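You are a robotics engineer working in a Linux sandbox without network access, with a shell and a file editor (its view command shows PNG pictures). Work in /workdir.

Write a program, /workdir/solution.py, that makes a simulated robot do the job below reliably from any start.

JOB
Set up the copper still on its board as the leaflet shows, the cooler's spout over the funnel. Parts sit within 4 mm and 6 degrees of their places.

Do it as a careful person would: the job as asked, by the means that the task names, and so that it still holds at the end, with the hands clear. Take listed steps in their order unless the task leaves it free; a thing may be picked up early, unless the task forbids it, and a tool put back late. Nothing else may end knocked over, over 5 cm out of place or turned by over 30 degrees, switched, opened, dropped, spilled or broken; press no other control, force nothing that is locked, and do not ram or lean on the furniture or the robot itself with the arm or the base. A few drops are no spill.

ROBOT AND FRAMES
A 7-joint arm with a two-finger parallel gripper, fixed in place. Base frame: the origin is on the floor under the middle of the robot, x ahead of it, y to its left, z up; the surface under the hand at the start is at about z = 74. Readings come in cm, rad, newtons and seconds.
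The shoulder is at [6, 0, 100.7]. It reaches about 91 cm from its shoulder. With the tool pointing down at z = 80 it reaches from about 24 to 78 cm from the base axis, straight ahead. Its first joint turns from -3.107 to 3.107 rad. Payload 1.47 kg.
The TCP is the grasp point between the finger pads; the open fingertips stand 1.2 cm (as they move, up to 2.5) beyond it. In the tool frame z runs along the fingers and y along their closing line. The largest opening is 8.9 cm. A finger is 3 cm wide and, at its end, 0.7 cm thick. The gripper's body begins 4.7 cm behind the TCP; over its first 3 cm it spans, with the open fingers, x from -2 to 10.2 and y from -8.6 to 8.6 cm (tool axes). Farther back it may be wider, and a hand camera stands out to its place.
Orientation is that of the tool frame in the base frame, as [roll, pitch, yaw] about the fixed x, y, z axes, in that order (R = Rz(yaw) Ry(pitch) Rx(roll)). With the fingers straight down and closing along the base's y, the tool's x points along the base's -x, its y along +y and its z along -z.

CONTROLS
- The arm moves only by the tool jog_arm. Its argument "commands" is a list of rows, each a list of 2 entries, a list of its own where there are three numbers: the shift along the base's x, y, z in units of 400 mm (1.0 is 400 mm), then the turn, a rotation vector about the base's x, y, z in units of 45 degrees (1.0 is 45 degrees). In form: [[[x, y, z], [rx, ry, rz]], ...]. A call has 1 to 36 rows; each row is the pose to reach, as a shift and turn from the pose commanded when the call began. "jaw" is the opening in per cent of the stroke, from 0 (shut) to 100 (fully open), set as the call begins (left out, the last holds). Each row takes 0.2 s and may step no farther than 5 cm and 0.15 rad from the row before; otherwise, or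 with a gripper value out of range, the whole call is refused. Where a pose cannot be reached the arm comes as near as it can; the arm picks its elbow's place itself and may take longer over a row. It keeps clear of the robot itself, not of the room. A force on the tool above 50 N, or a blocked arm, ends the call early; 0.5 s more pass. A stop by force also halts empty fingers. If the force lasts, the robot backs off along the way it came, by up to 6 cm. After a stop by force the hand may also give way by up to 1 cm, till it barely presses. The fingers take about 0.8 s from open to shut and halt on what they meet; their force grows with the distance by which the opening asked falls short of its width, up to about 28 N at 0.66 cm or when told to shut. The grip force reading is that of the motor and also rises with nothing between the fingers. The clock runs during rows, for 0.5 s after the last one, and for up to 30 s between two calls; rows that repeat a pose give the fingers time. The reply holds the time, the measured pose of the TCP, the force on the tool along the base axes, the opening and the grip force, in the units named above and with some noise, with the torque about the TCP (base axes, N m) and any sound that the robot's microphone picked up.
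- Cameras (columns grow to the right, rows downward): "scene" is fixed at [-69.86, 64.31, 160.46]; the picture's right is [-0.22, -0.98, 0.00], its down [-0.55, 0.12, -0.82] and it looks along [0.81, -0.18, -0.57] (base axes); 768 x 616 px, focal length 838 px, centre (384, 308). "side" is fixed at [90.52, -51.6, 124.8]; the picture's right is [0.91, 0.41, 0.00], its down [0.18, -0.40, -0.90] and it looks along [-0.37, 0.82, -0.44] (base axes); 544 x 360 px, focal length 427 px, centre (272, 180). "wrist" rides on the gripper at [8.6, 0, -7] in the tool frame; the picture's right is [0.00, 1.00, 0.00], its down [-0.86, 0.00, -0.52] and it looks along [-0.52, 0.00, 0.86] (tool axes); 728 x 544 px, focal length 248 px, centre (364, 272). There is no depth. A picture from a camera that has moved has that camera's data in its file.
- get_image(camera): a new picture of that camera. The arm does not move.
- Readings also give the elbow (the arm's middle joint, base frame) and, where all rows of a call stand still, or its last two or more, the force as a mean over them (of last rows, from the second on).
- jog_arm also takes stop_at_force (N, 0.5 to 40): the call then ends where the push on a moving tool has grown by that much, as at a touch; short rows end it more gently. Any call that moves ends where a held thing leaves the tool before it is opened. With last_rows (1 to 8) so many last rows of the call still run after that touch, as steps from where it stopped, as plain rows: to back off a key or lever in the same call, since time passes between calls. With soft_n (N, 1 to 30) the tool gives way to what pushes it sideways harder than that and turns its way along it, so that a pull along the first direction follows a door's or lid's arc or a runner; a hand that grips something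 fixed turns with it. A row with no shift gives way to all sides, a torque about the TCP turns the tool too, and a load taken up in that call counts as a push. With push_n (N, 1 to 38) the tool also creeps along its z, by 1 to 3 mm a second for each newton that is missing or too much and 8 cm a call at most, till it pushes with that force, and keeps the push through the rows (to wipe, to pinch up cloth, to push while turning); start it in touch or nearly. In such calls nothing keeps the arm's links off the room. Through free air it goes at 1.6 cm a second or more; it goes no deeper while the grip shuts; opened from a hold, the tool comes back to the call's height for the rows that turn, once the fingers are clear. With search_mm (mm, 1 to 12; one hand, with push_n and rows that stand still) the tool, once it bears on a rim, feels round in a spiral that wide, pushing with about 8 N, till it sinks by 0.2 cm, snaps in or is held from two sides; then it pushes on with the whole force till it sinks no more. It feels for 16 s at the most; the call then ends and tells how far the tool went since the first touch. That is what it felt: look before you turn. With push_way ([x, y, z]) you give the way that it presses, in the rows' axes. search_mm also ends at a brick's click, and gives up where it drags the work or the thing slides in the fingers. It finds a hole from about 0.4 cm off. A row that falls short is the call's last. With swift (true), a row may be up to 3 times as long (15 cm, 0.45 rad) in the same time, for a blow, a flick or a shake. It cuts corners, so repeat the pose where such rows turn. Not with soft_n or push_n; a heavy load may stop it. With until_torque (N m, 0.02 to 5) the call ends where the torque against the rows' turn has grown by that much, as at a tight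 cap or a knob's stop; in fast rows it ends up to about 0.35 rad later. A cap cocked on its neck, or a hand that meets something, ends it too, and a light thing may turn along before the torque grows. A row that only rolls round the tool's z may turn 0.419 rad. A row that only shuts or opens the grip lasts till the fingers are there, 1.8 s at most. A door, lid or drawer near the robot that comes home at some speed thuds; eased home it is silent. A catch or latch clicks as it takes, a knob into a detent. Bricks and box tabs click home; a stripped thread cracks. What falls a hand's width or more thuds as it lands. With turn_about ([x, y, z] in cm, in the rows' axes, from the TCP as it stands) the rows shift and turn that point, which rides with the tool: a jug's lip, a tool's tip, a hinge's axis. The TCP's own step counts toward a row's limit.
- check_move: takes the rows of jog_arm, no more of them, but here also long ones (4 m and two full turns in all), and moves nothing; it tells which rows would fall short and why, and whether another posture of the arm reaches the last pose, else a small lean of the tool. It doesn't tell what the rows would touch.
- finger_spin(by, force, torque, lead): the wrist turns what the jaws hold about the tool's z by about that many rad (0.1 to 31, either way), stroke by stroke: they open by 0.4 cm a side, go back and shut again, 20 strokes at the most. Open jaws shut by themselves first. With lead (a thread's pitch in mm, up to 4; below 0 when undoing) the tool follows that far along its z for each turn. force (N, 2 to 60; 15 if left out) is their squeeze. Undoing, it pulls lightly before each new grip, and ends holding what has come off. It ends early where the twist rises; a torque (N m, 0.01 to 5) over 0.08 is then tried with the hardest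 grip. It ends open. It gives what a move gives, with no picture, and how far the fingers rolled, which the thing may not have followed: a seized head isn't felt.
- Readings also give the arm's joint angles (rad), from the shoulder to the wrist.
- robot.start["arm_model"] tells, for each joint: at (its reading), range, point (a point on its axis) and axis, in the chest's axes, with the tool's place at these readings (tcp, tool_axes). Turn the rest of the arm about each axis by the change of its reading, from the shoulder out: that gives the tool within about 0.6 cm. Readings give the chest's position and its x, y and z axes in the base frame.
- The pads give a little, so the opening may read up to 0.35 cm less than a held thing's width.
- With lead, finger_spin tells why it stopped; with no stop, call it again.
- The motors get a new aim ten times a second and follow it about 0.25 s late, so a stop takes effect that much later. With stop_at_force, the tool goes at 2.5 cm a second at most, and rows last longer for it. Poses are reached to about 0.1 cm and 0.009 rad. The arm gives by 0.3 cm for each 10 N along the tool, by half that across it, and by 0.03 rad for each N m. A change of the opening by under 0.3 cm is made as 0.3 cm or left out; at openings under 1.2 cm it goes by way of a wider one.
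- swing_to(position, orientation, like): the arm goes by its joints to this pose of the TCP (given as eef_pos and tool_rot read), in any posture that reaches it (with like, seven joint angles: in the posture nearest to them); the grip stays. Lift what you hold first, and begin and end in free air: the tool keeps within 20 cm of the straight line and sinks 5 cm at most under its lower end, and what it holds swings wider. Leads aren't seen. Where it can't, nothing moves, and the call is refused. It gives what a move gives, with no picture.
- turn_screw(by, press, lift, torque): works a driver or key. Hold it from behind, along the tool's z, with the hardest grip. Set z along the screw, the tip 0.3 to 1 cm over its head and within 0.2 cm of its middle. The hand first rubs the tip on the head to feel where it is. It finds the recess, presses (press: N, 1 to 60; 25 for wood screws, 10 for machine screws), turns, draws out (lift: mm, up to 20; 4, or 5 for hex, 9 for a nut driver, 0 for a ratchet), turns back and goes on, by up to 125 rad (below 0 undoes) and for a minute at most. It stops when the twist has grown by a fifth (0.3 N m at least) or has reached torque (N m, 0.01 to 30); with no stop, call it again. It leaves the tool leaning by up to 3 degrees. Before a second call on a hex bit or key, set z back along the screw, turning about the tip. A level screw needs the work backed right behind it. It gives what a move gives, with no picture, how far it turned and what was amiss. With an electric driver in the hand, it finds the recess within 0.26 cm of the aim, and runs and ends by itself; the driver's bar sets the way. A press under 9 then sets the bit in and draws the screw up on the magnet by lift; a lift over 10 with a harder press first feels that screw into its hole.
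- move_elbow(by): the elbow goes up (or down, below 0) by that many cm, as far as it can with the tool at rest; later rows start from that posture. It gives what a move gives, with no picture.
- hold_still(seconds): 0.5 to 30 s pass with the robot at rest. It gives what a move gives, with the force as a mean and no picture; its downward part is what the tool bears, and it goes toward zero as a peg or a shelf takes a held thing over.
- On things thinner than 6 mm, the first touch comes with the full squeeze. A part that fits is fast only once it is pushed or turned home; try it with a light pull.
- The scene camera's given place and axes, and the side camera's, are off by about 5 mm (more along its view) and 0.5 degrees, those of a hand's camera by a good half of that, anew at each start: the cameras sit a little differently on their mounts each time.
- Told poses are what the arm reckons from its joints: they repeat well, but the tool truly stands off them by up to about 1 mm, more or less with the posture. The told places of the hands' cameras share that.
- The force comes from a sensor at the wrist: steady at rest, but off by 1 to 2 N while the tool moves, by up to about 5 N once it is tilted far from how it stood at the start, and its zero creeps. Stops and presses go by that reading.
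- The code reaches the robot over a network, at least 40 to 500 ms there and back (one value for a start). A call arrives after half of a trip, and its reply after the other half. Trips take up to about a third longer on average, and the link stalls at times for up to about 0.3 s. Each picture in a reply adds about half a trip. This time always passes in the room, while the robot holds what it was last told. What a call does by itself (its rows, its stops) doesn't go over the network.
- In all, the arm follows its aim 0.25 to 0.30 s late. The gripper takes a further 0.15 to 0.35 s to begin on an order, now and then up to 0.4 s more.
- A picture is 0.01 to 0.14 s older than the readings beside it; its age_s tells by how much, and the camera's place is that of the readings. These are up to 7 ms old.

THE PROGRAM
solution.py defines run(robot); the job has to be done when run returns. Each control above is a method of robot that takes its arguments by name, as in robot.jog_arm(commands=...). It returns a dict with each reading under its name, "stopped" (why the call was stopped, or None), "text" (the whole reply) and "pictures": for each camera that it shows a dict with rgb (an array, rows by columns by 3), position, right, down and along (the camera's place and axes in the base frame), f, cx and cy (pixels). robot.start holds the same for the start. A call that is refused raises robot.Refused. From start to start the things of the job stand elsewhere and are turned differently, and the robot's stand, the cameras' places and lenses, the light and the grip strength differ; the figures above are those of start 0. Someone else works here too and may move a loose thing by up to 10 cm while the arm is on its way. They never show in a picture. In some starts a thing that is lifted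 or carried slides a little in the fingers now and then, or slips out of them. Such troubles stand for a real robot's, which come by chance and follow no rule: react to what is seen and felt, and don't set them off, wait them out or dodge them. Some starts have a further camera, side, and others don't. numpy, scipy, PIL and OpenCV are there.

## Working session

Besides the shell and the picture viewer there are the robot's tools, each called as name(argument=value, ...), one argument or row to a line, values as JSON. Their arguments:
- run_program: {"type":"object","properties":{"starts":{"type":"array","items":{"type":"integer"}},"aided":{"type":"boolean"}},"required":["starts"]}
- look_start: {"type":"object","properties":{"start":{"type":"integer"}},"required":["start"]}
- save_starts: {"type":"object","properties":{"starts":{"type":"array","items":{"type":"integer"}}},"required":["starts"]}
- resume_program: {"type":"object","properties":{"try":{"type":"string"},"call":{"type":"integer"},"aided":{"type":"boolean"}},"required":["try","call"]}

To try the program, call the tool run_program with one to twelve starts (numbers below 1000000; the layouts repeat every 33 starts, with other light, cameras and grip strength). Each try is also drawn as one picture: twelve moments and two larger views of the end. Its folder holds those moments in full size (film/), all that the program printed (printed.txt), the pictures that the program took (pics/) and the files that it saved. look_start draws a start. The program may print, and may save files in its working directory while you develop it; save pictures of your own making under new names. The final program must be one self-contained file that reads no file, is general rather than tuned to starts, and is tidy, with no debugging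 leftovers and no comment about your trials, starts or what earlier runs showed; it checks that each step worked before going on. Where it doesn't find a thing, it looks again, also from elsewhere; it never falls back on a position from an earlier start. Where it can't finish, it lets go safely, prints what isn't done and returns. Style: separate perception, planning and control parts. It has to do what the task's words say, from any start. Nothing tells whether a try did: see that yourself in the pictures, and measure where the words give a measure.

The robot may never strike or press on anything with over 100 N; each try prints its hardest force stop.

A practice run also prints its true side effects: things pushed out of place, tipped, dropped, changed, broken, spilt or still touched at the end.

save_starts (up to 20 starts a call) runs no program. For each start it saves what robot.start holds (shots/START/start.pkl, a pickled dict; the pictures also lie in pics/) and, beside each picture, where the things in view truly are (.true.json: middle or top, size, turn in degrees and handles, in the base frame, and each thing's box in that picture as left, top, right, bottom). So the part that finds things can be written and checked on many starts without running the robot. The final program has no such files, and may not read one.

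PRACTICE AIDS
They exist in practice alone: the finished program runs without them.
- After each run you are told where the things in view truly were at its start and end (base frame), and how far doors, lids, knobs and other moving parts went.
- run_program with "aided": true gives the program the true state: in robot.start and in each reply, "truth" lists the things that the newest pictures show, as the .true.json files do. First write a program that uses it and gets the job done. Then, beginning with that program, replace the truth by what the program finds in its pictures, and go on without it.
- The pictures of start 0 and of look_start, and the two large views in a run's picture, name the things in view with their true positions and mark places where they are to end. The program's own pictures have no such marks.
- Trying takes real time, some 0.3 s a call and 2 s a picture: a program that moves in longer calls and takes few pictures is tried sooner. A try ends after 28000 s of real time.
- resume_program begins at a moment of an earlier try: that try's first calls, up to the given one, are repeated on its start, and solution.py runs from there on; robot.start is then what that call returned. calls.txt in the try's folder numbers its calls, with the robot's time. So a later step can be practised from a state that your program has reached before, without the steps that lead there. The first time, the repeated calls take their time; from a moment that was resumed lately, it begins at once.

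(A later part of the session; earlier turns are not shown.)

```bash
cd /workdir && ls && ls dev | head -100 && awk 'length>120{print FILENAME": "FNR": "length}' src/*.py; wc -l src/*.py; cat build.sh
```

```text
build.sh
dev
pics
runs
shots
solution.py
src
start0
__pycache__
cal0.npy
cal0.py
cal8.npy
cal8.py
cen0.pkl
cfg.py
cfg_drops.py
clean.py
crops.py
cstat.py
data.py
droptest.py
ed.py
ex.py
extra.py
g.py
hooks.py
lastt.py
ov.py
prof.py
raw.py
rawh.py
rectv.py
resume.py
show.py
showh.py
smap.py
solution_cand2.py
solution_safe1.py
src_bak1
src_bak10
src_bak11
src_bak12
src_bak13
src_bak2
src_bak3
src_bak4
src_bak5
src_bak6
src_bak7
src_bak8
src_bak9
t1.py
t10.py
t11.py
t12.py
t13.py
t14.py
t15.py
t16.py
t17.py
t18.py
t19.py
t2.py
t20.py
t21.py
t22.py
t23.py
t24.py
t25.py
t26.py
t27.py
t27r.py
t28.py
t29.py
t3.py
t30.py
t31.py
t32.py
t33.py
t34.py
t35.py
t36.py
t37.py
t38.py
t39.py
t4.py
t5.py
t6.py
t7.py
t8.py
t9.py
tih.py
tih2.py
tih3.py
tih4.py
tinhand.py
tplan.py
tr.py
truthhooks.py
tsearch.py
tview.py
x_dish.py
x_survey.py
src/e_find.py: 292: 122
   362 src/a_head.py
   306 src/b_shapes.py
   163 src/c_hand.py
   408 src/d_see.py
   410 src/e_find.py
   515 src/f_plan.py
   540 src/g_control.py
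  2704 total
#!/bin/bash
# usage: build.sh [extra dev files...]
cd /workdir; cat src/[a-z]_*.py "$@" > solution.py; python3 -m py_compile solution.py && rm -rf __pycache__
```

```bash
cd /workdir && diff -u dev/src_bak10 src | head -500
```

```text
diff -u dev/src_bak10/b_shapes.py src/b_shapes.py
--- dev/src_bak10/b_shapes.py	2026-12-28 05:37:50.933047777 +0000
+++ src/b_shapes.py	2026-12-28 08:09:01.645720233 +0000
@@ -95,6 +95,11 @@
     'leaflet': Shape(Block((-21.1, 0, -0.2), (21.1, 30.0, 0.1), 'paper', 'top', rot_x(np.radians(60.5)))),
 }
 
+# All that tells a seated wick from the bare burner, and a seated coil from the empty bucket.
+WICK_TIP = Shape(Lathe([(0, 2.6, None), (0.42, 2.6, 'cotton'), (0.44, 3.42, 'cotton'), (0, 3.5, None)]))
+COIL_SOCKET = Shape(SHAPES['coil'].solids[-1])
+NARROW_TOPS = ('basket', 'helmet', 'coil')  # these topple when upside down
+
 # Mean and spread of log(red / green), log(blue / green) and log(brightness), less those of the bench.
 COLOURS = {
     'bench': ((0.0, 0.0, -0.1), (0.035, 0.035, 0.3)),
@@ -128,9 +133,10 @@
     """Where a part is held: the pads, `width` apart along the y of `axes`, bear along the line `band`.
 
     `fold` tells how many turns about its axis leave the part the same, `spins` at how many it can be
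-    taken. The hand may turn about the closing line by `tilts` and lean sideways by `rolls`, and the
-    band may lie up to `offset` from the pads' middle. In a `pinch` the fingers hold a wall, from which
-    the part may `sag`. With `deeper`, they go on by up to that much, until they touch.
+    taken. The hand may turn about the closing line by `tilts`, lean sideways by `rolls` and point up to
+    `slant` from straight down; the band may lie up to `offset` from the pads' middle. In a `pinch` the
+    fingers hold a wall, from which the part may `sag`. With `deeper`, they go on by up to that much,
+    until they touch.
     """
     width: float
     band: tuple
@@ -140,6 +146,7 @@
     tilts: tuple = TILTS
     rolls: tuple = (0,)
     roll_axis: tuple = (1, 0, 0)
+    slant: float = np.radians(80)
     offset: float = 0.0
     pinch: bool = False
     sag: float = 0.0
@@ -156,12 +163,12 @@
     return Grip(width, ((0, *low), (0, *high)), rolls=(roll,), pinch=True, **more)
 
 
-def in_bend(start, end):
-    """A grip on the pipe between two of its (x, z) points, with the fingers closing in the plane of its bend."""
-    ends = np.insert([start, end], 1, 0.0, axis=1)
+def in_bend(side):
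+    """A grip on the arch of the pipe as it lies with one side up; the fingers close in the plane of the bend."""
+    ends = np.array([(2.0, 0.3 * side, 9.4), (-2.6, 0.3 * side, 10.4)])
     along = unit(ends[1] - ends[0])
     axes = np.c_[(0, 1, 0), np.cross(along, (0, 1, 0)), along]
-    return Grip(1.2, tuple(ends @ axes), fold=1, spins=1, axes=axes, offset=1.0, deeper=0.3)
+    return Grip(1.2, tuple(ends @ axes), fold=1, spins=1, axes=axes, slant=np.radians(91), offset=1.0, deeper=0.6)
 
 
 @dataclass(eq=False)
@@ -220,8 +227,7 @@
     Step('pipe', 'helmet', ((STILL + COOLER) / 2, 0, 21.7), 1.2,
          Grip(1.2, ((-2.6, 0, 10.4), (1.4, 0, 9.53)), fold=1, spins=1,
               rolls=tuple(np.radians([0, 15, -15, 30, -30, 45, -45])), roll_axis=(0.977, 0, -0.213)),
-         spares=(in_bend((1.4, 9.53), (-2.6, 10.4)), in_bend((-7.4, 9.3), (-4.2, 10.37)),
-                 in_bend((8.0, 6.83), (4.9, 8.54)))),
+         spares=(in_bend(1), in_bend(-1))),
     Step('thermometer', 'pipe', (STILL, 0, 30.75), 1.6, across(1.6, 2.4, 3.5), spares=(across(0.38, 0, 1.6),)),
 ]
 STEP_OF = {step.part: step for step in STEPS}
@@ -237,11 +243,11 @@
     leans = np.radians(np.arange(-180 * has_yaw(name), 182, 2))
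     ups = np.c_[0 * leans, np.sin(leans), np.cos(leans)]
     heights = -(points @ ups.T).min(0)
-    found = []
+    found, barred = [], [0, np.pi] if name in NARROW_TOPS else [0]
     for shift in (0, -0.4, 0.4):
         weight_height = heights + ups @ (points.mean(0) + shift * UP)
         for index in np.flatnonzero(maximum_filter(-weight_height, 9, mode='mirror') == -weight_height):
-            if all(abs(wrap(leans[index] - other)) > 0.2 for other in [0, *leans[found]]):
+            if all(abs(wrap(leans[index] - other)) > 0.2 for other in [*barred, *leans[found]]):
                 found.append(index)
     nearby = np.array([rot_of([x, y, 0]) for x, y in grid(*[steps(0.14 * (name == 'pipe'), 0.01)] * 2)])
     options = [nearby @ rot_x(leans[index]) for index in found]
@@ -253,6 +259,11 @@
     return pose(-(SHAPES[name].skin(0.25)[0] @ rotation[2]).min() * UP, rotation)
 
 
+def on_post(cradle, yaws):
+    """Poses in which the pipe stands with its short leg in the cradle's tall post, turned about it."""
+    return [turned(cradle, rot_z(yaw), apply(cradle, [-9.75, 0, 0])) for yaw in yaws]
+
+
 def seat_of(step, things):
     """Where a part has to go, given where the things under it truly are."""
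     if step.spot is not None:
@@ -277,6 +288,10 @@
     return max(np.linalg.norm(error[:3, 3]) / PLACE_TOLERANCE, max(lean_of(error), turn) / TURN_TOLERANCE)
 
 
+def is_over_seat(part, frame, things, within):
+    return np.linalg.norm(frame[:2, 3] - apply(things['board'], STEP_OF[part].place)[:2]) < within
+
+
 def has_seat(step, things):
     """Whether all that bears a part is about in its place."""
     return 'board' in things and all(base == 'board' or misfit(STEP_OF[base], things) < 3 for base in step.bases)
diff -u dev/src_bak10/d_see.py src/d_see.py
--- dev/src_bak10/d_see.py	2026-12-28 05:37:50.933026354 +0000
+++ src/d_see.py	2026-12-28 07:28:19.287082795 +0000
@@ -5,6 +5,7 @@
 # ======================================================================================
 
 ORIENTATIONS = 8
+BATCH = 256
 
 
 class Mount:
@@ -31,12 +32,15 @@
         self.focal = float(raw['f'])
         self.centre = np.array([raw['cx'], raw['cy']]) - 0.5
         self.mount, self.tool, self.opening = mount, tool, opening
-        self.smooth = cv2.GaussianBlur(self.rgb.astype(np.float32), (0, 0), 0.7)
         self.board = np.zeros(self.rgb.shape[:2], np.uint8)
         self.mask_hand()
         self._gradients(self.smooth)
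 
     @property
+    def smooth(self):
+        return cv2.GaussianBlur(self.rgb.astype(np.float32), (0, 0), 0.7)
+
+    @property
     def frame(self):
         return self.told @ self.mount.matrix()
 
@@ -66,7 +70,8 @@
 
     def mask_hand(self):
         """Marks the pixels that show the room, as the mount is now known."""
-        self.usable, self._cache = np.zeros(self.rgb.shape[:2], np.uint8), {}
+        self.usable = self.room = np.zeros(self.rgb.shape[:2], np.uint8)
+        self._cache = {}
         self.usable[3:-3, 3:-3] = 1
         if self.tool is not None:
             hand = np.zeros_like(self.usable)
@@ -91,6 +96,15 @@
                 cv2.circle(rest.usable, (round(u), round(v)), round(float(np.clip(radius, 1, 30))), 0, -1)
         return rest
 
+    def within(self, outline):
+        """The picture without the pixels that look past a convex outline on the bench."""
+        rest, points = copy(self), np.insert(along_outline(outline, 2.0), 2, BENCH, axis=1)
+        points = points[apply(inverse(self.frame), points)[:, 2] > 2]
+        rest.usable = 0 * self.usable
+        if len(points) > 2:
+            rest.usable = self.usable & cv2.fillConvexPoly(rest.usable, np.int32(outline_of(self.project(points))), 1)
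+        return rest
+
     def for_brass(self):
         """The picture with edges that follow the rim of a yellow patch more than the glints on it."""
         if 'brass' not in self._cache:
@@ -119,7 +133,7 @@
         if 'colours' not in self._cache:
             logs = np.log(self.smooth.reshape(-1, 3) + 6)
             features = logs @ np.float32([[1, 0, 1 / 3], [-1, -1, 1 / 3], [0, 1, 1 / 3]])
-            sample = features[::7][self.usable.ravel()[::7] > 0]
+            sample = features[::7][self.room.ravel()[::7] > 0]
             grey = sample[np.abs(sample[:, :2]).max(1) < 0.22]
             features -= np.median(grey if len(grey) else sample, axis=0)
             near = {}
@@ -297,10 +311,11 @@
     total, count = np.zeros(len(options)), 10
     for picture in pictures:
         points, tangents = edge_points(picture, shape, frame, blockers, 3.0 + slack)
-        uv = picture.project(apply_each(options, points))
-        along = picture.project(apply_each(options, points + 0.1 * tangents)) - uv
-        bins = np.round(np.arctan2(-along[..., 0], along[..., 1]) * ORIENTATIONS / np.pi).astype(int) % ORIENTATIONS
-        total += picture.edge_maps(slack)[bins, picture.pixels(uv)].sum(1) / 255
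+        for batch in (slice(first, first + BATCH) for first in range(0, len(options), BATCH)):
+            uv = picture.project(apply_each(options[batch], points))
+            along = picture.project(apply_each(options[batch], points + 0.1 * tangents)) - uv
+            bins = np.round(np.arctan2(-along[..., 0], along[..., 1]) * ORIENTATIONS / np.pi).astype(int)
+            total[batch] += picture.edge_maps(slack)[bins % ORIENTATIONS, picture.pixels(uv)].sum(1) / 255
         count += len(points)
     return total / count
 
diff -u dev/src_bak10/e_find.py src/e_find.py
--- dev/src_bak10/e_find.py	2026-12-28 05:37:50.933068492 +0000
+++ src/e_find.py	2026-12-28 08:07:18.351635241 +0000
@@ -9,14 +9,17 @@
 
 
 class Overview:
-    """The colours in several pictures, laid over a square of the bench, in which things are sought."""
+    """The colours in several pictures, laid over a square of the bench, in which things are sought.
 
-    def __init__(self, pictures, middle, reach, cell=0.5):
+    With a `field`, the colours of the wall and the floor beyond that outline do not count.
+    """
+
+    def __init__(self, pictures, middle, reach, cell, field=None):
         self.pictures, self.cell = pictures, cell
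         side = steps(reach, cell)
         self.form = (len(side), len(side))
         self.places = grid(side + middle[0], side + middle[1], [BENCH])
-        self.unexplained = pictures
+        self.unexplained = pictures if field is None else [picture.within(field) for picture in pictures]
         self._pixels, self._layers = {}, {}
 
     def leaving_out(self, things):
@@ -67,12 +70,13 @@
         points = apply(rest, points) - apply(rest, shape.middle) * [1, 1, 0]
         heights = np.round((points[outer, 2] + floor) / 0.7) * 0.7
         inside = self._mean_over([self.layer(*key) for key in zip(colours[outer], heights)], points[outer])
-        if floor > 1:
+        names, counts = np.unique(colours[outer], return_counts=True)
+        main = names[counts.argmax()]
+        if floor > 1 or (main == 'steel' and is_tipped(rest)):
             inside -= 0.7 * self._mean_over([self.layer('ground', height) for height in heights], points[outer])
         foot = outline_of((points[points[:, 2] < 8, None] + circle(1.0, 0, 8)).reshape(-1, 3))
         halo = along_outline(foot, shape.grain)
-        names, counts = np.unique(colours[outer], return_counts=True)
-        return inside + 0.5 * self._mean_over([self.clear_layer(names[counts.argmax()], floor)] * len(halo), halo)
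+        return inside + 0.5 * self._mean_over([self.clear_layer(main, floor)] * len(halo), halo)
 
     def bench_outline(self):
         """The outline of all that looks like bare bench."""
@@ -126,14 +130,15 @@
     """Keeps track of where the things are.
 
     `field` outlines what looks like the bench, `bench` the part of it that is known to bear things.
-    `placed` names the parts that have been felt into their seats, `dim` those that show poorly there.
+    `brought` names the parts that were last held over their seats, `placed` those that have been felt
+    into them, and `dim` those that show poorly there.
     """
 
     def __init__(self, tool, raw):
         self.mount = Mount(inverse(tool) @ camera_pose(raw))
         self.things, self.certainty, self.last_seen = {}, {}, {}
         self.field = self.bench = None
-        self.placed, self.dim = set(), set()
+        self.brought, self.placed, self.dim = set(), set(), set()
 
     def board_bearing(self, scene):
         """Roughly where the board lies, as seen from the shoulder."""
@@ -174,7 +179,8 @@
     def askew(self, name, frame, pictures, pivot, shifts):
         """The best fit of a part that is tilted out of a pose about a pivot, and shifted."""
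         shape, blockers = SHAPES[name], blockers_of(self.things, name, frame)
-        tilts = [turned(frame, rot_of([x, y, 0]), pivot) for x, y in grid(steps(0.36, 0.12), steps(0.36, 0.12))]
+        axes = np.eye(3) if has_yaw(name) else frame[:3, :3]
+        tilts = [turned(frame, rot_of(axes @ tilt), pivot) for tilt in grid(steps(0.36, 0.12), steps(0.36, 0.12), [0])]
         pictures = best_views(pictures, shape, frame)
         sighting = track(shape, frame, pictures, np.vstack([shifted(tilted, shifts) for tilted in tilts]),
                          [0.3, 0.3, 0.3, 0.08, 0.08, 0.05 * (has_yaw(name) or is_tipped(frame))], blockers)
@@ -190,6 +196,17 @@
         askew = self.vouch(name, self.askew(name, seat, pictures, seat[:3, 3], shifts), pictures, True)
         return askew if askew.score > max(level.score + 0.12, LIKELY) else level
 
+    def in_seat(self, name, pictures):
+        """The sighting of a part in its seat, if it can have got there and is not just the seat's own looks."""
+        if name not in self.brought or not has_seat(STEP_OF[name], self.things):
+            return Sighting()
+        sighting = self.at_seat(name, seat_of(STEP_OF[name], self.things), pictures)
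+        view = (sighting.frame, best_views(pictures, SHAPES[name], sighting.frame),
+                blockers_of(self.things, name, sighting.frame))
+        empty = name not in self.placed and (name == 'wick' and colour_match(WICK_TIP, *view) < -0.15
+                                             or name == 'coil' and verify(COIL_SOCKET, *view).support < 0.35)
+        return Sighting() if empty else sighting
+
     def propped(self, name, frame, pictures):
         """The best fit of a part near this pose that leans on something."""
         shifts = grid(steps(1.6, 0.4), steps(1.6, 0.4), np.arange(-0.4, 1.3, 0.4))
@@ -253,7 +270,8 @@
                 break
             fits = self._fits_at(name, frames, overview.pictures)
             if leaning and rank < 2 and max(fit.score for fit in [best, *fits]) < SURE:
-                fits.append(self.propped(name, max(fits, key=lambda fit: fit.score).frame, overview.pictures))
+                likeliest = (frames[0], max(fits, key=lambda fit: fit.score).frame)
+                fits += [self.propped(name, frame, overview.pictures) for frame in likeliest]
             for sighting in fits:
                 if sighting.score > best.score and self.is_free(name, sighting.frame):
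                     best = max(best, self.vouch(name, sighting, overview.pictures), key=lambda each: each.score)
@@ -269,6 +287,9 @@
         if last is not None and apply(last, SHAPES[name].skin(1.0)[0])[:, 2].min() < BENCH + 2.5:
             best = self.vouch(name, self.fit(name, last, overview.pictures, 2.0), overview.pictures)
             best = best if self.is_free(name, best.frame) else Sighting()
+            if name == 'pipe' and best.score < SURE:
+                fits = self._fits_at(name, on_post(last, steps(np.pi, 0.1)), overview.pictures)
+                best = max([best, *[self.vouch(name, fit, overview.pictures) for fit in fits]], key=lambda fit: fit.score)
         options = [(False, False), (True, False), (False, True), (True, True)][:ways if name in STEP_OF else 1]
         for tipped, on_board in options:
             if (tipped or name != 'pipe') and best.score < SURE + 0.12 * (not tipped and not on_board):
@@ -280,14 +301,13 @@
         return best
 
     def find(self, names, pictures, middle, reach, ways):
-        """Seeks these things round a place, with all four ways also in their seats, and notes those that it finds."""
-        overview = Overview(pictures, middle, reach, 0.5 if min(SHAPES[name].size for name in names) < 5 else 1.0)
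+        """Seeks these things in their seats and round a place, and notes those that it finds."""
+        cell = 0.5 if min(SHAPES[name].size for name in names) < 5 else 1.0
+        overview = Overview(pictures, middle, reach, cell, self.field if ways == 4 else None)
         self.forget(*names)
         overview = overview.leaving_out(without(self.things, 'rack'))
         for name in sorted(names, key=lambda name: STEPS.index(STEP_OF[name]) if name in self.placed else -1):
-            best = Sighting()
-            if ways == 4 and name in STEP_OF and has_seat(STEP_OF[name], self.things):
-                best = self.at_seat(name, seat_of(STEP_OF[name], self.things), pictures)
+            best = self.in_seat(name, pictures)
             elsewhere = self._sight(name, overview, ways) if best.score < SURE else Sighting()
             if name in self.placed and max(elsewhere.score - 0.2, GONE + 0.05) < best.score < SURE:
                 self.things[name], self.certainty[name] = best.frame, SURE
diff -u dev/src_bak10/f_plan.py src/f_plan.py
--- dev/src_bak10/f_plan.py	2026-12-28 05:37:50.933128317 +0000
+++ src/f_plan.py	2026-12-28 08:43:38.829881068 +0000
@@ -4,7 +4,6 @@
 # Planning
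 # ======================================================================================
 
-MOST_SLANT = np.radians(80)
 STAND_OFF = 7.0
 LIFT = 3.0
 ROUTE_MARGIN = 2.5
@@ -172,7 +171,7 @@
                 slants = [np.arccos(np.clip((down @ grip.axes @ rotation[:, 2]).max(), -1, 1)) for down in downs]
                 cost = (abs(tilt) * (2.2 if grip.pinch else 1.2) + max(0.0, -rotation[2, 0])
                         + 1.5 * abs(roll - grip.rolls[0]))
-                if max(slants) < MOST_SLANT:
+                if max(slants) < grip.slant:
                     found.append((0.8 * np.hypot(*slants) if any(map(is_tipped, ends)) else cost, rotation))
     return sorted(found, key=lambda attitude: attitude[0])
 
@@ -248,9 +247,7 @@
 
 def lift_of(step, things):
     """How far the part is raised straight up when it is taken."""
-    home = STEP_OF[step.part]
-    seated = np.linalg.norm(things[step.part][:2, 3] - apply(things['board'], home.place)[:2]) < 4
-    return home.rise if seated else LIFT
+    return STEP_OF[step.part].rise if is_over_seat(step.part, things[step.part], things, 4) else LIFT
 
 
 def transfer_options(step, things):
@@ -341,9 +338,10 @@
 
 
 def free_spots(part, things, bench, near, tipped=False):
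-    """Poses on the bench with room for a part round them, the handiest first; the pipe stands only in its cradle."""
+    """Poses on the bench with room for a part round them, the handiest first; the pipe stands only on its cradle."""
     if part == 'pipe' and not tipped:
-        return [things['cradle']] if 'cradle' in things else []
+        spots = on_post(things['cradle'], sorted(steps(3.0, 0.5), key=abs)) if 'cradle' in things else []
+        return spots[:1] + [spot for spot in spots[1:] if depth_in(bench, apply(spot, [[9.75, 0, 0]]))[0] > 0]
     size = min(SHAPES[part].size, 8.0)
     places = grid(*[middle + steps(64, 2.0) for middle in SHOULDER[:2]], [BENCH])
     distance = np.linalg.norm(places[:, :2] - SHOULDER[:2], axis=1)
@@ -367,7 +365,8 @@
         for yaw in yaws:
             goal = pose(rotation=rot_z(yaw)) @ rest
             goal = spot @ shifted(goal, -apply(goal, shape.middle) * [1, 1, 0] * tipped)
-            if gaps(others, apply(goal, shape.skin(1.0)[0]) + 1.2 * UP).min() > 0.8:
+            points = apply(goal, shape.skin(1.0)[0])
+            if gaps(others, points + 1.2 * UP).min() > 0.8 and depth_in(bench, points).min() > -2:
                 yield goal
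 
 
@@ -414,7 +413,8 @@
 def plan_progress(step, things, bench, tool, joints, leeway=0.4):
     """The transfer that does a step; else the first of a few that set the part aside, to be taken anew.
 
-    The first may leave it leaning more than now by `leeway`; each further one has to bring it nearer to upright.
+    The first may leave it leaning more than now by `leeway`; each further one has to bring it nearer to upright,
+    but for one more once it stands.
     """
     transfer, lean = plan_transfer(step, things, tool, joints), lean_of(things[step.part])
     holders = holders_of(step, things) if transfer is None and lean + leeway > 0 else []
@@ -422,7 +422,8 @@
         return transfer
 
     def helps(later):
-        return plan_progress(step, later, bench, *poised_over(step.part, later), -0.15) is not None
+        stood_up = is_tipped(things[step.part]) and not is_tipped(later[step.part])
+        return plan_progress(step, later, bench, *poised_over(step.part, later), 0.1 if stood_up else -0.15) is not None
 
     spares = [holder for holder in holders if holder.grip.band is not step.grip.band]
     rests = [rest for rest in ways_to_rest(step.part, things[step.part])
diff -u dev/src_bak10/g_control.py src/g_control.py
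--- dev/src_bak10/g_control.py	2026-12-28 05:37:50.933102613 +0000
+++ src/g_control.py	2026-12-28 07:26:45.861356499 +0000
@@ -317,6 +317,7 @@
             self.watch.forget(step.part)
             raise Setback(f'the fingers missed the {step.part}', frame[:3, 3])
         self.transfer, self.grasp, self.grip_opening = transfer, transfer.grasp, arm.opening
+        self.watch.brought.discard(step.part)
         self.watch.placed.discard(step.part)
         arm.move_to(shifted(arm.tool, lift * UP), 1.0)
 
@@ -339,6 +340,7 @@
         seat = shifted(transfer.goal, (arm.tool - transfer.place)[:3, 3] * [1, 1, 0])
         self.watch.things[step.part] = seat
         if step.spot is None:
+            self.watch.brought.add(step.part)
             self.watch.placed.add(step.part)
         self._let_go()
         self.lookout.check_placed(step, seat)
@@ -423,9 +425,11 @@
             self.transfer = transfer or replace(self.transfer, step=back, place=self.transfer.pick)
             self._deliver()
         elif self.transfer is not None:
-            watch.forget(self.transfer.step.part)
-            self.transfer = None
-            arm.move_to(shifted(arm.tool, LIFT * UP))
+            part, self.transfer = self.transfer.step.part, None
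+            if 'board' in watch.things and is_over_seat(part, arm.tool @ inverse(self.grasp), watch.things, 7):
+                watch.brought.add(part)
+            watch.forget(part)
+            arm.move_toward(shifted(arm.tool, LIFT * UP))
 
     def put_down(self):
         """Lowers a part that cannot be carried anywhere till something bears it, and lets go."""
```

```bash
cd /workdir && cat src/f_plan.py
```

```text
# ======================================================================================
# Planning
# ======================================================================================

STAND_OFF = 7.0
LIFT = 3.0
ROUTE_MARGIN = 2.5
ROUTE_BANDS = ((0, 95), (30, 76), (30, 66), (30, 56), (30, 46), (42, 95), (42, 66), (52, 95), (52, 66))
LEAST_GAP = 0.28
FREE_HEIGHT = BENCH + 17


def gaps(things, points, horizon=3.0):
    """For each point, the distance to the bench or the nearest thing, up to `horizon`."""
    flat = points.reshape(-1, 3)
    nearest = np.minimum(flat[:, 2] - BENCH, horizon)
    low, high = flat.min(0) - horizon, flat.max(0) + horizon
    for name, frame in things.items():
        shape = SHAPES[name]
        middle = apply(frame, shape.middle)
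        if np.linalg.norm(middle - np.clip(middle, low, high)) < shape.size:
            near = np.flatnonzero(((flat - middle) ** 2).sum(1) < (shape.size + horizon) ** 2)
            nearest[near] = np.minimum(nearest[near], shape.distance(apply(inverse(frame), flat[near])))
    return nearest.reshape(points.shape[:-1])


def finger_gap(things, tools, opening):
    return gaps(things, apply_each(tools, pad_points(opening)), 1.2).min(-1)


def arm_gap(things, joints):
    """For each posture, how far the arm is from the things and from the mast behind its shoulder."""
    spheres, radii = arm_spheres(joints)
    mast = np.linalg.norm(spheres[..., :2] - MAST, axis=-1) - MAST_RADIUS
    return (np.minimum(gaps(things, spheres, 11.0), mast) - radii).min(1)


def robot_gap(things, tools, joints, opening, load=None):
    """For each pose, how far the hand, the arm and the load (points in the tool frame) are from everything."""
    points = finger_points(opening) if load is None else np.vstack([finger_points(opening), load])
    return np.min([gaps(things, apply_each(tools, points)).min(1),
                   gaps(things, apply_each(tools, BODY_POINTS), 3.4).min(1) - 0.3, arm_gap(things, joints)], axis=0)


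def backed_off(tools, by):
    return shifted(tools, -by * tools[..., :3, 2])


def separation(a, b):
    """The distance and the angle between two poses."""
    return np.linalg.norm(a[:3, 3] - b[:3, 3]), np.linalg.norm(vector_of(b[:3, :3] @ a[:3, :3].T))


class Line:
    """A straight move of the tool."""

    def __init__(self, start, end):
        self.start, self.end = start, end

    def at(self, share):
        turn = vector_of(self.end[:3, :3] @ self.start[:3, :3].T)
        place = self.start[:3, 3] * (1 - share) + self.end[:3, 3] * share
        return pose(place, rot_of(turn * share) @ self.start[:3, :3])

    def count(self, step, turn):
        """How many steps of at most this length and this turn the move takes."""
        marks = [self.at(share) for share in np.linspace(0, 1, 7)]
        parts = np.array([separation(a, b) for a, b in zip(marks, marks[1:])])
        return max(1, int(np.ceil(6 * (parts / [step, turn]).max())))

    def sampled(self, step=2.0, turn=0.12):
        return np.array([self.at(share) for share in np.linspace(0, 1, self.count(step, turn) + 1)])


class Sweep(Line):
    """A move that goes round the shoulder and keeps an upright load upright."""

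    def __init__(self, start, end):
        super().__init__(start, end)
        self.polars = np.array([to_polar(start), to_polar(end)])

    def at(self, share):
        return from_polar([1 - share, share] @ self.polars)


def plan_line(things, start, end, joints, opening, least=LEAST_GAP / 2):
    """The joint angles at the end of a straight move, or None if the move is not free."""
    tools = Line(start, end).sampled(1.2)
    track = joints_along(tools, joints)
    if track is None or robot_gap(things, tools, track, opening).min() < least:
        return None
    return track[-1]


def within_reach(start, end, joints):
    """The last pose on a straight move to which the arm can follow it."""
    marks = (Line(start, end).at(share) for share in np.linspace(1, 0.1, 10))
    return next((mark for mark in marks if joints_along(Line(start, mark).sampled(), joints) is not None), start)


def route_options(start, end, lowest):
    """Ways from one pose to another, the shortest first: up, across and down."""
    ends = np.array([to_polar(start), to_polar(end)])
    options = []
    for height in np.arange(max(ends[:, 2].min(), lowest), 126, 3.0):
        for near, far in ROUTE_BANDS:
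            if 95 > far > ends[:, 1].max() or 30 < near < ends[:, 1].min():
                continue
            vias = [np.r_[p[0], np.clip(p[1], near, far), max(p[2], height), p[3:]] for p in ends]
            marks = [start, from_polar(vias[0]), from_polar(vias[1]), end]
            length = sum(separation(a, b)[0] for a, b in zip(marks, marks[1:]))
            options.append((length + 0.2 * height, marks))
    for _, marks in sorted(options, key=lambda option: option[0]):
        yield [Sweep(a, b) for a, b in zip(marks, marks[1:]) if max(separation(a, b)) > 0.01]


def plan_route(things, start, end, joints, opening, load=None, lowest=0.0):
    """Free sweeps between two poses and the joint angles after them, or None."""
    ends = np.array([start, end])
    hand = np.vstack([finger_points(opening), BODY_POINTS] + ([] if load is None else [load]))
    end_gaps = robot_gap(things, ends, np.array([joints, usual_joints(ends[1:])[0][0]]), opening, load)
    if max(separation(start, end)) <= 0.01:
        return [], joints
    for legs in route_options(start, end, lowest):
        tools = np.vstack([leg.sampled() for leg in legs])
        away = np.linalg.norm(tools[:, None, :2, 3] - ends[:, :2, 3], axis=2)
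        needed = np.minimum((end_gaps - 0.4 * np.abs(end_gaps) + 0.25 * away).min(1), ROUTE_MARGIN)
        if (gaps(things, apply_each(tools, hand)).min(1) < needed).any():
            continue
        track = joints_along(tools, joints)
        if track is not None and (robot_gap(things, tools, track, opening, load) >= needed).all():
            return legs, track[-1]
    return None


def plan_straightening(things, tool, joints, opening, load=None):
    """Postures, short free ways apart, that bring the elbow up while the tool stays where it is."""
    postures = [joints]
    least = min(robot_gap(things, tool[None], joints[None], opening, load)[0] - 0.5, 1.5)
    while abs(postures[-1][2]) > 0.15 and least > 0.4:
        guess = postures[-1] - np.clip(postures[-1], -0.25, 0.25) * (np.arange(7) == 2)
        posture, reached = solve_joints(tool[None], guess[None], 16, np.arange(7) != 2)
        track = np.linspace(postures[-1], posture[0], 5)
        if (not reached[0] or np.abs(track[-1] - track[0]).max() > 0.7 or abs(track[-1, 4]) > max(1.3, abs(track[0, 4]))
                or robot_gap(things, forward(track)[0], track, opening, load).min() < least):
            break
        postures.append(posture[0])
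    return postures[1:]


def plan_unwinding(things, goal, joints, opening, load=None):
    """Postures on the joints' straight way to the usual posture at a pose; none if that way is not free."""
    track = np.linspace(joints, usual_joints(goal[None])[0][0], 41)
    return track[4::4] if robot_gap(things, forward(track)[0], track, opening, load).min() > ROUTE_MARGIN else []


def open_width(grip, spare):
    return min(grip.width + 2 * spare, FULL_OPENING)


def attitudes(grip, ends, turns):
    """The tool's possible orientations on a part that goes between two poses, each with a cost, the best first."""
    downs = [-(frame @ turns)[:, 2, :3] for frame in ends]
    found = []
    for tilt in grip.tilts:
        for roll in grip.rolls:
            for flip in (0, np.pi) if grip.fold < SPINS or grip.pinch else (0,):
                rotation = rot_of(np.multiply(grip.roll_axis, roll)) @ rot_y(-tilt) @ DOWN @ rot_z(flip)
                slants = [np.arccos(np.clip((down @ grip.axes @ rotation[:, 2]).max(), -1, 1)) for down in downs]
                cost = (abs(tilt) * (2.2 if grip.pinch else 1.2) + max(0.0, -rotation[2, 0])
                        + 1.5 * abs(roll - grip.rolls[0]))
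                if max(slants) < grip.slant:
                    found.append((0.8 * np.hypot(*slants) if any(map(is_tipped, ends)) else cost, rotation))
    return sorted(found, key=lambda attitude: attitude[0])


def grasps_at(step, rotation):
    """The tool poses on a part that have this orientation, with a cost for a poor hold, the best first."""
    grip, tip = step.grip, fingertip(step.grip.width)
    band = np.linspace(*grip.band, 16)
    spots = grid(steps(grip.offset, 0.5), np.arange(0.1, 2.3, 0.15))
    grasps = poses(band.mean(0) - np.c_[spots[:, 0], 0 * spots[:, 0], tip - spots[:, 1]] @ rotation.T, rotation)
    sinks = np.arange(0, 2.01, 0.1)
    local = ((band - sinks[:, None, None] * UP)[None] - grasps[:, None, None, :3, 3]) @ rotation
    borne = (np.abs(local[..., 0]) < PAD_HALF_WIDTH - 0.1) & (local[..., 2] < tip - 0.1) & (local[..., 2] > tip - 3.0)
    length = borne[:, 0].mean(1) * np.linalg.norm(band[-1] - band[0])
    depth = borne.any(2).mean(1)
    cost = 1.5 * np.maximum(0, 1 - length / 1.2) + 1.5 * (1 - depth) + 0.15 * np.abs(spots[:, 0]) + 0.02 * spots[:, 1]
    free = length > 0.3
    fingers = finger_points(grip.width)
    hand = np.vstack([fingers + np.sign(fingers) * [0, 0.6 if grip.pinch else 0.2, 0],
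                      finger_points(open_width(grip, 0.9)), BODY_POINTS])
    grasps = pose(rotation=grip.axes) @ grasps
    free &= SHAPES[step.part].distance(apply_each(grasps, hand)).min(1) > 0.13
    order = [index for index in np.argsort(cost) if free[index]]
    return grasps[order], cost[order]


def posture_costs(things, tools, rise, grip):
    """For each tool pose: how awkward it is to get there, to rise and to back off; infinite where it cannot."""
    marks = np.vstack([tools, backed_off(tools, STAND_OFF), shifted(tools, rise * UP)])
    joints, reached = usual_joints(marks)
    cost = (0.12 * np.abs(joints[:, 6]) + 0.25 * np.abs(joints[:, 4]) + 0.6 * np.maximum(0, np.abs(joints[:, 6]) - 2.0)
            + 2.0 * np.maximum(0, 0.85 + 3 * grip.sag - joints[:, 3]) + 2.0 * np.maximum(0, joints[:, 3] - 2.9))
    reached &= np.abs([to_polar(tool)[3] for tool in marks]) < 2.9
    gap = np.minimum(gaps(things, apply_each(marks, BODY_POINTS)).min(1) - 0.3, arm_gap(things, joints))
    gap = np.minimum(gap, gaps(things, apply_each(marks, link_points(open_width(grip, 0.5)))).min(1) + 0.7)
    cost += 0.5 * np.maximum(0, 2.0 - gap)
    return np.where(reached & (gap > 0.3), cost, np.inf).reshape(3, -1).max(0)


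def crowding_costs(things, tools, grip):
    """A cost for fingers that come close to other things; infinite where they would touch."""
    gap = np.minimum(finger_gap(things, tools, grip.width), finger_gap(things, tools, open_width(grip, 0.5)))
    room = finger_gap(things, tools, open_width(grip, 0.9))
    return np.where(gap > LEAST_GAP, 0.25 * (2.4 - gap - room) + 2.0 * np.maximum(0, 0.45 - gap), np.inf)


def shunning_costs(tools, shunned):
    """A cost for tool poses like those in which the hand was blocked, whichever way round it was."""
    costs = np.zeros(len(tools))
    for other in shunned:
        alike = np.abs(tools[:, :3, 1] @ other[:3, 1]) * (tools[:, :3, 2] @ other[:3, 2])
        costs += 10 * np.maximum(0, alike - 0.8) * (np.linalg.norm(tools[:, :3, 3] - other[:3, 3], axis=1) < 3)
    return costs


@dataclass
class Transfer:
    """How a part is moved: the tool's poses where it is taken and where it is let go."""
    step: Step
    pick: np.ndarray
    place: np.ndarray
    grasp: np.ndarray
    opening: float = 0.0
    route: list = None

    @property
    def goal(self):
        return self.place @ inverse(self.grasp)

    def regrasp(self, grasp):
        self.place, self.grasp = self.goal @ grasp, grasp


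def lift_of(step, things):
    """How far the part is raised straight up when it is taken."""
    return STEP_OF[step.part].rise if is_over_seat(step.part, things[step.part], things, 4) else LIFT


def transfer_options(step, things):
    """Pairs of a way to take the part and a way to set it down, the best first."""
    grip, others = step.grip, without(things, step.part)
    ends = ((things[step.part], lift_of(step, things)), (seat_of(step, things), step.rise))
    turns = poses(np.zeros((grip.spins, 3)), [rot_z(a) for a in 2 * np.pi * np.arange(grip.spins) / grip.spins])
    index = np.arange(grip.spins)
    matching = np.where((index[:, None] - index) * grip.fold % grip.spins == 0, 0, np.inf)
    options = []
    for base_cost, rotation in attitudes(grip, [frame for frame, _ in ends], turns):
        while options and options[0][0] < base_cost + 1.0:
            yield options.pop(0)[1]
        grasps, hold_costs = grasps_at(step, rotation)
        if not len(grasps):
            continue
        sides = []
        for frame, height in ends:
            tools = frame @ turns @ grasps[:, None]
            costs = posture_costs(others, tools[0], height, grip) + shunning_costs(tools[0], step.shunned)
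            costs = np.tile(costs, (len(grasps), 1))
            usable = np.isfinite(costs[0])
            if not usable.any():
                break
            costs[:, usable] += crowding_costs(others, tools[:, usable], grip)
            sides.append((tools, costs))
        else:
            (picks, pick_costs), (places, place_costs) = sides
            total = base_cost + hold_costs[:, None, None] + pick_costs[:, :, None] + place_costs[:, None] + matching
            for _ in range(6):
                g, i, j = np.unravel_index(np.argmin(total), total.shape)
                if np.isfinite(total[g, i, j]):
                    options.append((total[g, i, j], Transfer(step, picks[g, i], places[g, j], turns[i] @ grasps[g])))
                    total[:, i] += 0.3
                    total[:, :, j] += 0.3
                    total[:, i, j] = np.inf
            options.sort(key=lambda option: option[0])
    yield from (option[1] for option in options)


def load_points(part, grasp):
    return apply(inverse(grasp), SHAPES[part].skin(1.3)[0])


def widest_opening(things, tool, grip):
    """As wide an opening as the things around the fingers leave room for."""
    tools = np.array([backed_off(tool, by) for by in (0, 1.5, 3)])
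    widths = [open_width(grip, spare) for spare in ((0.45,) if grip.deeper else (1.2, 0.9, 0.7, 0.5))]
    room = [min(gaps(things, apply_each(tools, finger_points(width))).min(), 0.6) for width in widths]
    return next(width for width, gap in zip(widths, room) if gap >= max(room) - 0.1)


def can_set_down(transfer, things, tool, joints):
    """Whether the held part can be carried from this pose to its place, and let go there."""
    step = transfer.step
    hover = shifted(transfer.place, step.rise * UP)
    way = plan_route(things, tool, hover, joints, step.grip.width, load_points(step.part, transfer.grasp))
    at = way if way is None else plan_line(things, hover, transfer.place, way[1], step.grip.width)
    clear = backed_off(transfer.place, STAND_OFF)
    return at is not None and plan_line(things, transfer.place, clear, at, open_width(step.grip, 0.5)) is not None


def plan_transfer(step, things, tool, joints, tries=40):
    """The best transfer of which every move is free, or None."""
    others = without(things, step.part)
    for transfer, _ in zip(transfer_options(step, things), range(tries)):
        transfer.opening = widest_opening(others, transfer.pick, step.grip)
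        ready, lifted = backed_off(transfer.pick, STAND_OFF), shifted(transfer.pick, lift_of(step, things) * UP)
        way = plan_route(things, tool, ready, joints, transfer.opening, lowest=FREE_HEIGHT)
        if way is None:
            continue
        transfer.route, at = way
        at = plan_line(others, ready, transfer.pick, at, transfer.opening)
        at = at if at is None else plan_line(others, transfer.pick, lifted, at, step.grip.width)
        if at is not None and can_set_down(transfer, others, lifted, at):
            return transfer
    return None


def built_before(step, things):
    """Where the things will be when it is this step's turn."""
    earlier = STEPS[:STEPS.index(STEP_OF[step.part])]
    return {**things, **{other.part: things['board'] @ pose(other.place) for other in earlier}}


def first_of(options):
    return next(filter(None, options), None)


def free_spots(part, things, bench, near, tipped=False):
    """Poses on the bench with room for a part round them, the handiest first; the pipe stands only on its cradle."""
    if part == 'pipe' and not tipped:
        spots = on_post(things['cradle'], sorted(steps(3.0, 0.5), key=abs)) if 'cradle' in things else []
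        return spots[:1] + [spot for spot in spots[1:] if depth_in(bench, apply(spot, [[9.75, 0, 0]]))[0] > 0]
    size = min(SHAPES[part].size, 8.0)
    places = grid(*[middle + steps(64, 2.0) for middle in SHOULDER[:2]], [BENCH])
    distance = np.linalg.norm(places[:, :2] - SHOULDER[:2], axis=1)
    places = places[(distance > 32) & (distance < 62) & (depth_in(bench, places) > 0.7 * size)]
    taken = np.vstack([apply(frame, SHAPES[name].skin(2.0)[0]) for name, frame in things.items()])
    room = np.array([np.linalg.norm(taken[:, :2] - place[:2], axis=1).min() for place in places]) - size
    places, room = places[room > 1.5], room[room > 1.5]
    merit = np.minimum(room, 8) - 0.1 * np.linalg.norm(places[:, :2] - near[:2], axis=1)
    return [pose(places[index]) for index in best_apart(places, merit, 3, 12)]


def aside_poses(part, things, bench, rest):
    """Poses on free spots for a part that rests like this; if it lies, with its top not away from the robot."""
    shape, tipped = SHAPES[part], is_tipped(rest)
    others = without(things, part, *['cradle'] * (part == 'pipe' and not tipped))
    for spot in free_spots(part, things, bench, things[part][:3, 3], tipped):
        if tipped:
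            yaws = heading(SHOULDER - spot[:3, 3]) - heading(rest[:3, 2]) + np.array([0, 0.8, -0.8, 1.5, -1.5])
        else:
            yaws = np.arange(6 if part == 'bucket' else 1) * np.pi / 3
        for yaw in yaws:
            goal = pose(rotation=rot_z(yaw)) @ rest
            goal = spot @ shifted(goal, -apply(goal, shape.middle) * [1, 1, 0] * tipped)
            points = apply(goal, shape.skin(1.0)[0])
            if gaps(others, points + 1.2 * UP).min() > 0.8 and depth_in(bench, points).min() > -2:
                yield goal


def plan_aside(holders, things, bench, tool, joints, helps, rest=np.eye(4)):
    """A transfer that sets a part aside so that `helps` holds for the things afterwards, or None.

    `holders` are the part's step with each of the grips that may be used.
    """
    part = holders[0].part
    transfers = (first_of(plan_transfer(holder.aside(goal), things, tool, joints, 12) for holder in holders)
                 for goal in aside_poses(part, things, bench, rest))
    return first_of(transfer for transfer in islice(filter(None, transfers), 4)
                    if helps({**things, part: transfer.goal}))


def poised_over(part, things):
    """A tool pose high over a part, and its joint angles."""
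    tool = from_polar([heading(things[part][:3, 3] - SHOULDER), 40, BENCH + 42, 0, 0, 0])
    return tool, usual_joints(tool[None])[0][0]


def can_do(step, things):
    """Whether a step could be done with the things standing like this."""
    return plan_transfer(step, things, *poised_over(step.part, things), 20) is not None


def holders_of(step, things):
    """The step with each grip by which the fingers can get at its part, narrowed to the tilts at which they can."""
    frame, holders = things[step.part], []
    for grip in (step.grip, *step.spares * is_tipped(frame)):
        tilts = [tilt for tilt in grip.tilts
                 if first_of(transfer_options(replace(step, grip=replace(grip, tilts=[tilt])).aside(frame), things))]
        holders += [replace(step, grip=replace(grip, tilts=tilts))] * bool(tilts)
    return holders


def ways_to_rest(part, frame):
    """The rests in which a part that now has this pose may be set aside, the most upright first."""
    as_it_lies = [laid(part, frame[:3, :3])] * (has_yaw(part) and is_tipped(frame))
    others = sorted(rests_of(part), key=lean_of) + [laid(part, rot_x(np.pi / 2))]
    return [np.eye(4)] + as_it_lies + others * (part != 'pipe')


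def plan_progress(step, things, bench, tool, joints, leeway=0.4):
    """The transfer that does a step; else the first of a few that set the part aside, to be taken anew.

    The first may leave it leaning more than now by `leeway`; each further one has to bring it nearer to upright,
    but for one more once it stands.
    """
    transfer, lean = plan_transfer(step, things, tool, joints), lean_of(things[step.part])
    holders = holders_of(step, things) if transfer is None and lean + leeway > 0 else []
    if not holders:
        return transfer

    def helps(later):
        stood_up = is_tipped(things[step.part]) and not is_tipped(later[step.part])
        return plan_progress(step, later, bench, *poised_over(step.part, later), 0.1 if stood_up else -0.15) is not None

    spares = [holder for holder in holders if holder.grip.band is not step.grip.band]
    rests = [rest for rest in ways_to_rest(step.part, things[step.part])
             if lean - 2.2 < lean_of(rest) < min(lean + leeway, 2.6)]
    return (first_of(plan_transfer(spare, things, tool, joints) for spare in spares)
            or first_of(plan_aside(holders, things, bench, tool, joints, helps, rest) for rest in rests))


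def plan_next(step, things, bench, tool, joints):
    """A transfer that brings a step nearer, if need be by clearing a neighbour away; or None."""
    transfer = plan_progress(step, things, bench, tool, joints)
    place = things[step.part][:3, 3]
    loose = {other.part: np.linalg.norm(things[other.part][:3, 3] - place) - SHAPES[other.part].size
             for other in steps_left(things) if other.part != step.part and other.part in things}
    near = [name for name in sorted(loose, key=loose.get) if loose[name] < 12][:4]
    for group in [[name] for name in near] + [near[:count] for count in range(2, len(near) + 1)]:
        def helps(later):
            return plan_progress(step, without(later, *group[1:]), bench, *poised_over(step.part, later)) is not None

        if transfer is None and helps(without(things, group[0])):
            transfer = plan_aside([STEP_OF[group[0]]], things, bench, tool, joints, helps)
    return transfer


def plan_early(step, things, bench, tool, joints):
    """A transfer that fetches a part now if the still, as it grows, would bar the way to it; else None."""
    def in_reach(now):
        return can_do(step, built_before(step, now))

    far = np.linalg.norm(things[step.part][:2, 3] - SHOULDER[:2]) > 60
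    return plan_aside([step], things, bench, tool, joints, in_reach) if far and not in_reach(things) else None


def plan_set_down(transfer, things, bench, tool, joints):
    """A transfer that leaves the part in the hand on a free spot, or None."""
    step, grasp = transfer.step, transfer.grasp
    for spot in free_spots(step.part, things, bench, tool[:3, 3]):
        yaws = [0] if step.part == 'pipe' else steps(np.pi, np.pi / 8)
        goals = np.array([turned(spot, rot_z(yaw), spot[:3, 3]) for yaw in yaws])
        costs = posture_costs(things, goals @ grasp, LIFT, step.grip) + crowding_costs(things, goals @ grasp, step.grip)
        for index in np.argsort(costs)[:3]:
            option = Transfer(step.aside(goals[index]), transfer.pick, goals[index] @ grasp, grasp)
            if np.isfinite(costs[index]) and can_set_down(option, things, tool, joints):
                return option
    return None


def view_at(bearing, distance, height, twist, lean):
    """A polar pose in which the hand leans only about its closing line."""
    return np.array([bearing, distance, height, twist, 0, lean])


def survey_views(bearing, side):
    """Polar poses from which the camera sees the whole bench, round the board's bearing."""
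    rows = [(-0.6, 57, 104, 0, -0.55), (0, 57, 104, 0, -0.55), (0.6, 57, 104, 0, -0.55), (0.65, 35, 102, 0, -0.4),
            (0, 33, 102, 0, -0.4), (-0.65, 35, 102, 0, -0.4), (0, 48, 97, -1.9, -0.1), (0, 48, 97, 1.9, -0.1)]
    return [view_at(bearing + side * offset, distance, height, side * twist, lean)
            for offset, distance, height, twist, lean in rows]


def other_views(bearing):
    """Polar poses that look at the bench from elsewhere and from nearer."""
    inner = ((-1.1, 0), (-0.65, 1.2), (-0.2, -1.2), (0.2, 1.2), (0.65, -1.2), (1.1, 0))
    return ([view_at(bearing + offset, 34, 95, twist, -0.3) for offset, twist in inner]
            + [view_at(bearing + offset, 62, 102, 0, -0.5) for offset in (1.0, 0.3, -0.3, -1.0)])


def views_of(place, height=19.0):
    """Polar poses that look at one place from three sides."""
    bearing, distance = heading(place - SHOULDER), np.linalg.norm(place[:2] - SHOULDER[:2])
    top = place[2] + height
    if distance > 64:
        far = min((distance - 64) / 24, 1.0)
        return [view_at(bearing + side * 0.16, 65 + 8 * far, top + 1, -side * 0.6, -0.38 - 0.22 * far)
                for side in (0, 1, -1)]
    return [view_at(bearing, max(distance + 2, 31), top, twist, -0.35) for twist in (0, 1.5, -1.5)]


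def plan_view(things, view, tool, joints, opening, load=None):
    """A way to a polar pose, or to the nearest free one above it or farther out; None if there is none."""
    shifts = grid(np.arange(0, 25, 3.0), np.arange(0, 13, 3.0)).tolist()
    for rise, out in sorted(shifts, key=lambda shift: shift[0] + 1.4 * shift[1]):
        goal = from_polar(view + [0, out, rise, 0, 0, 0.025 * out * np.cos(view[3])])
        posture, reached = usual_joints(goal[None])
        if reached[0] and robot_gap(things, goal[None], posture, opening, load)[0] > 2.9:
            way = plan_route(things, tool, goal, joints, opening, load, FREE_HEIGHT)
            if way is not None:
                return way[0]
    return None
```

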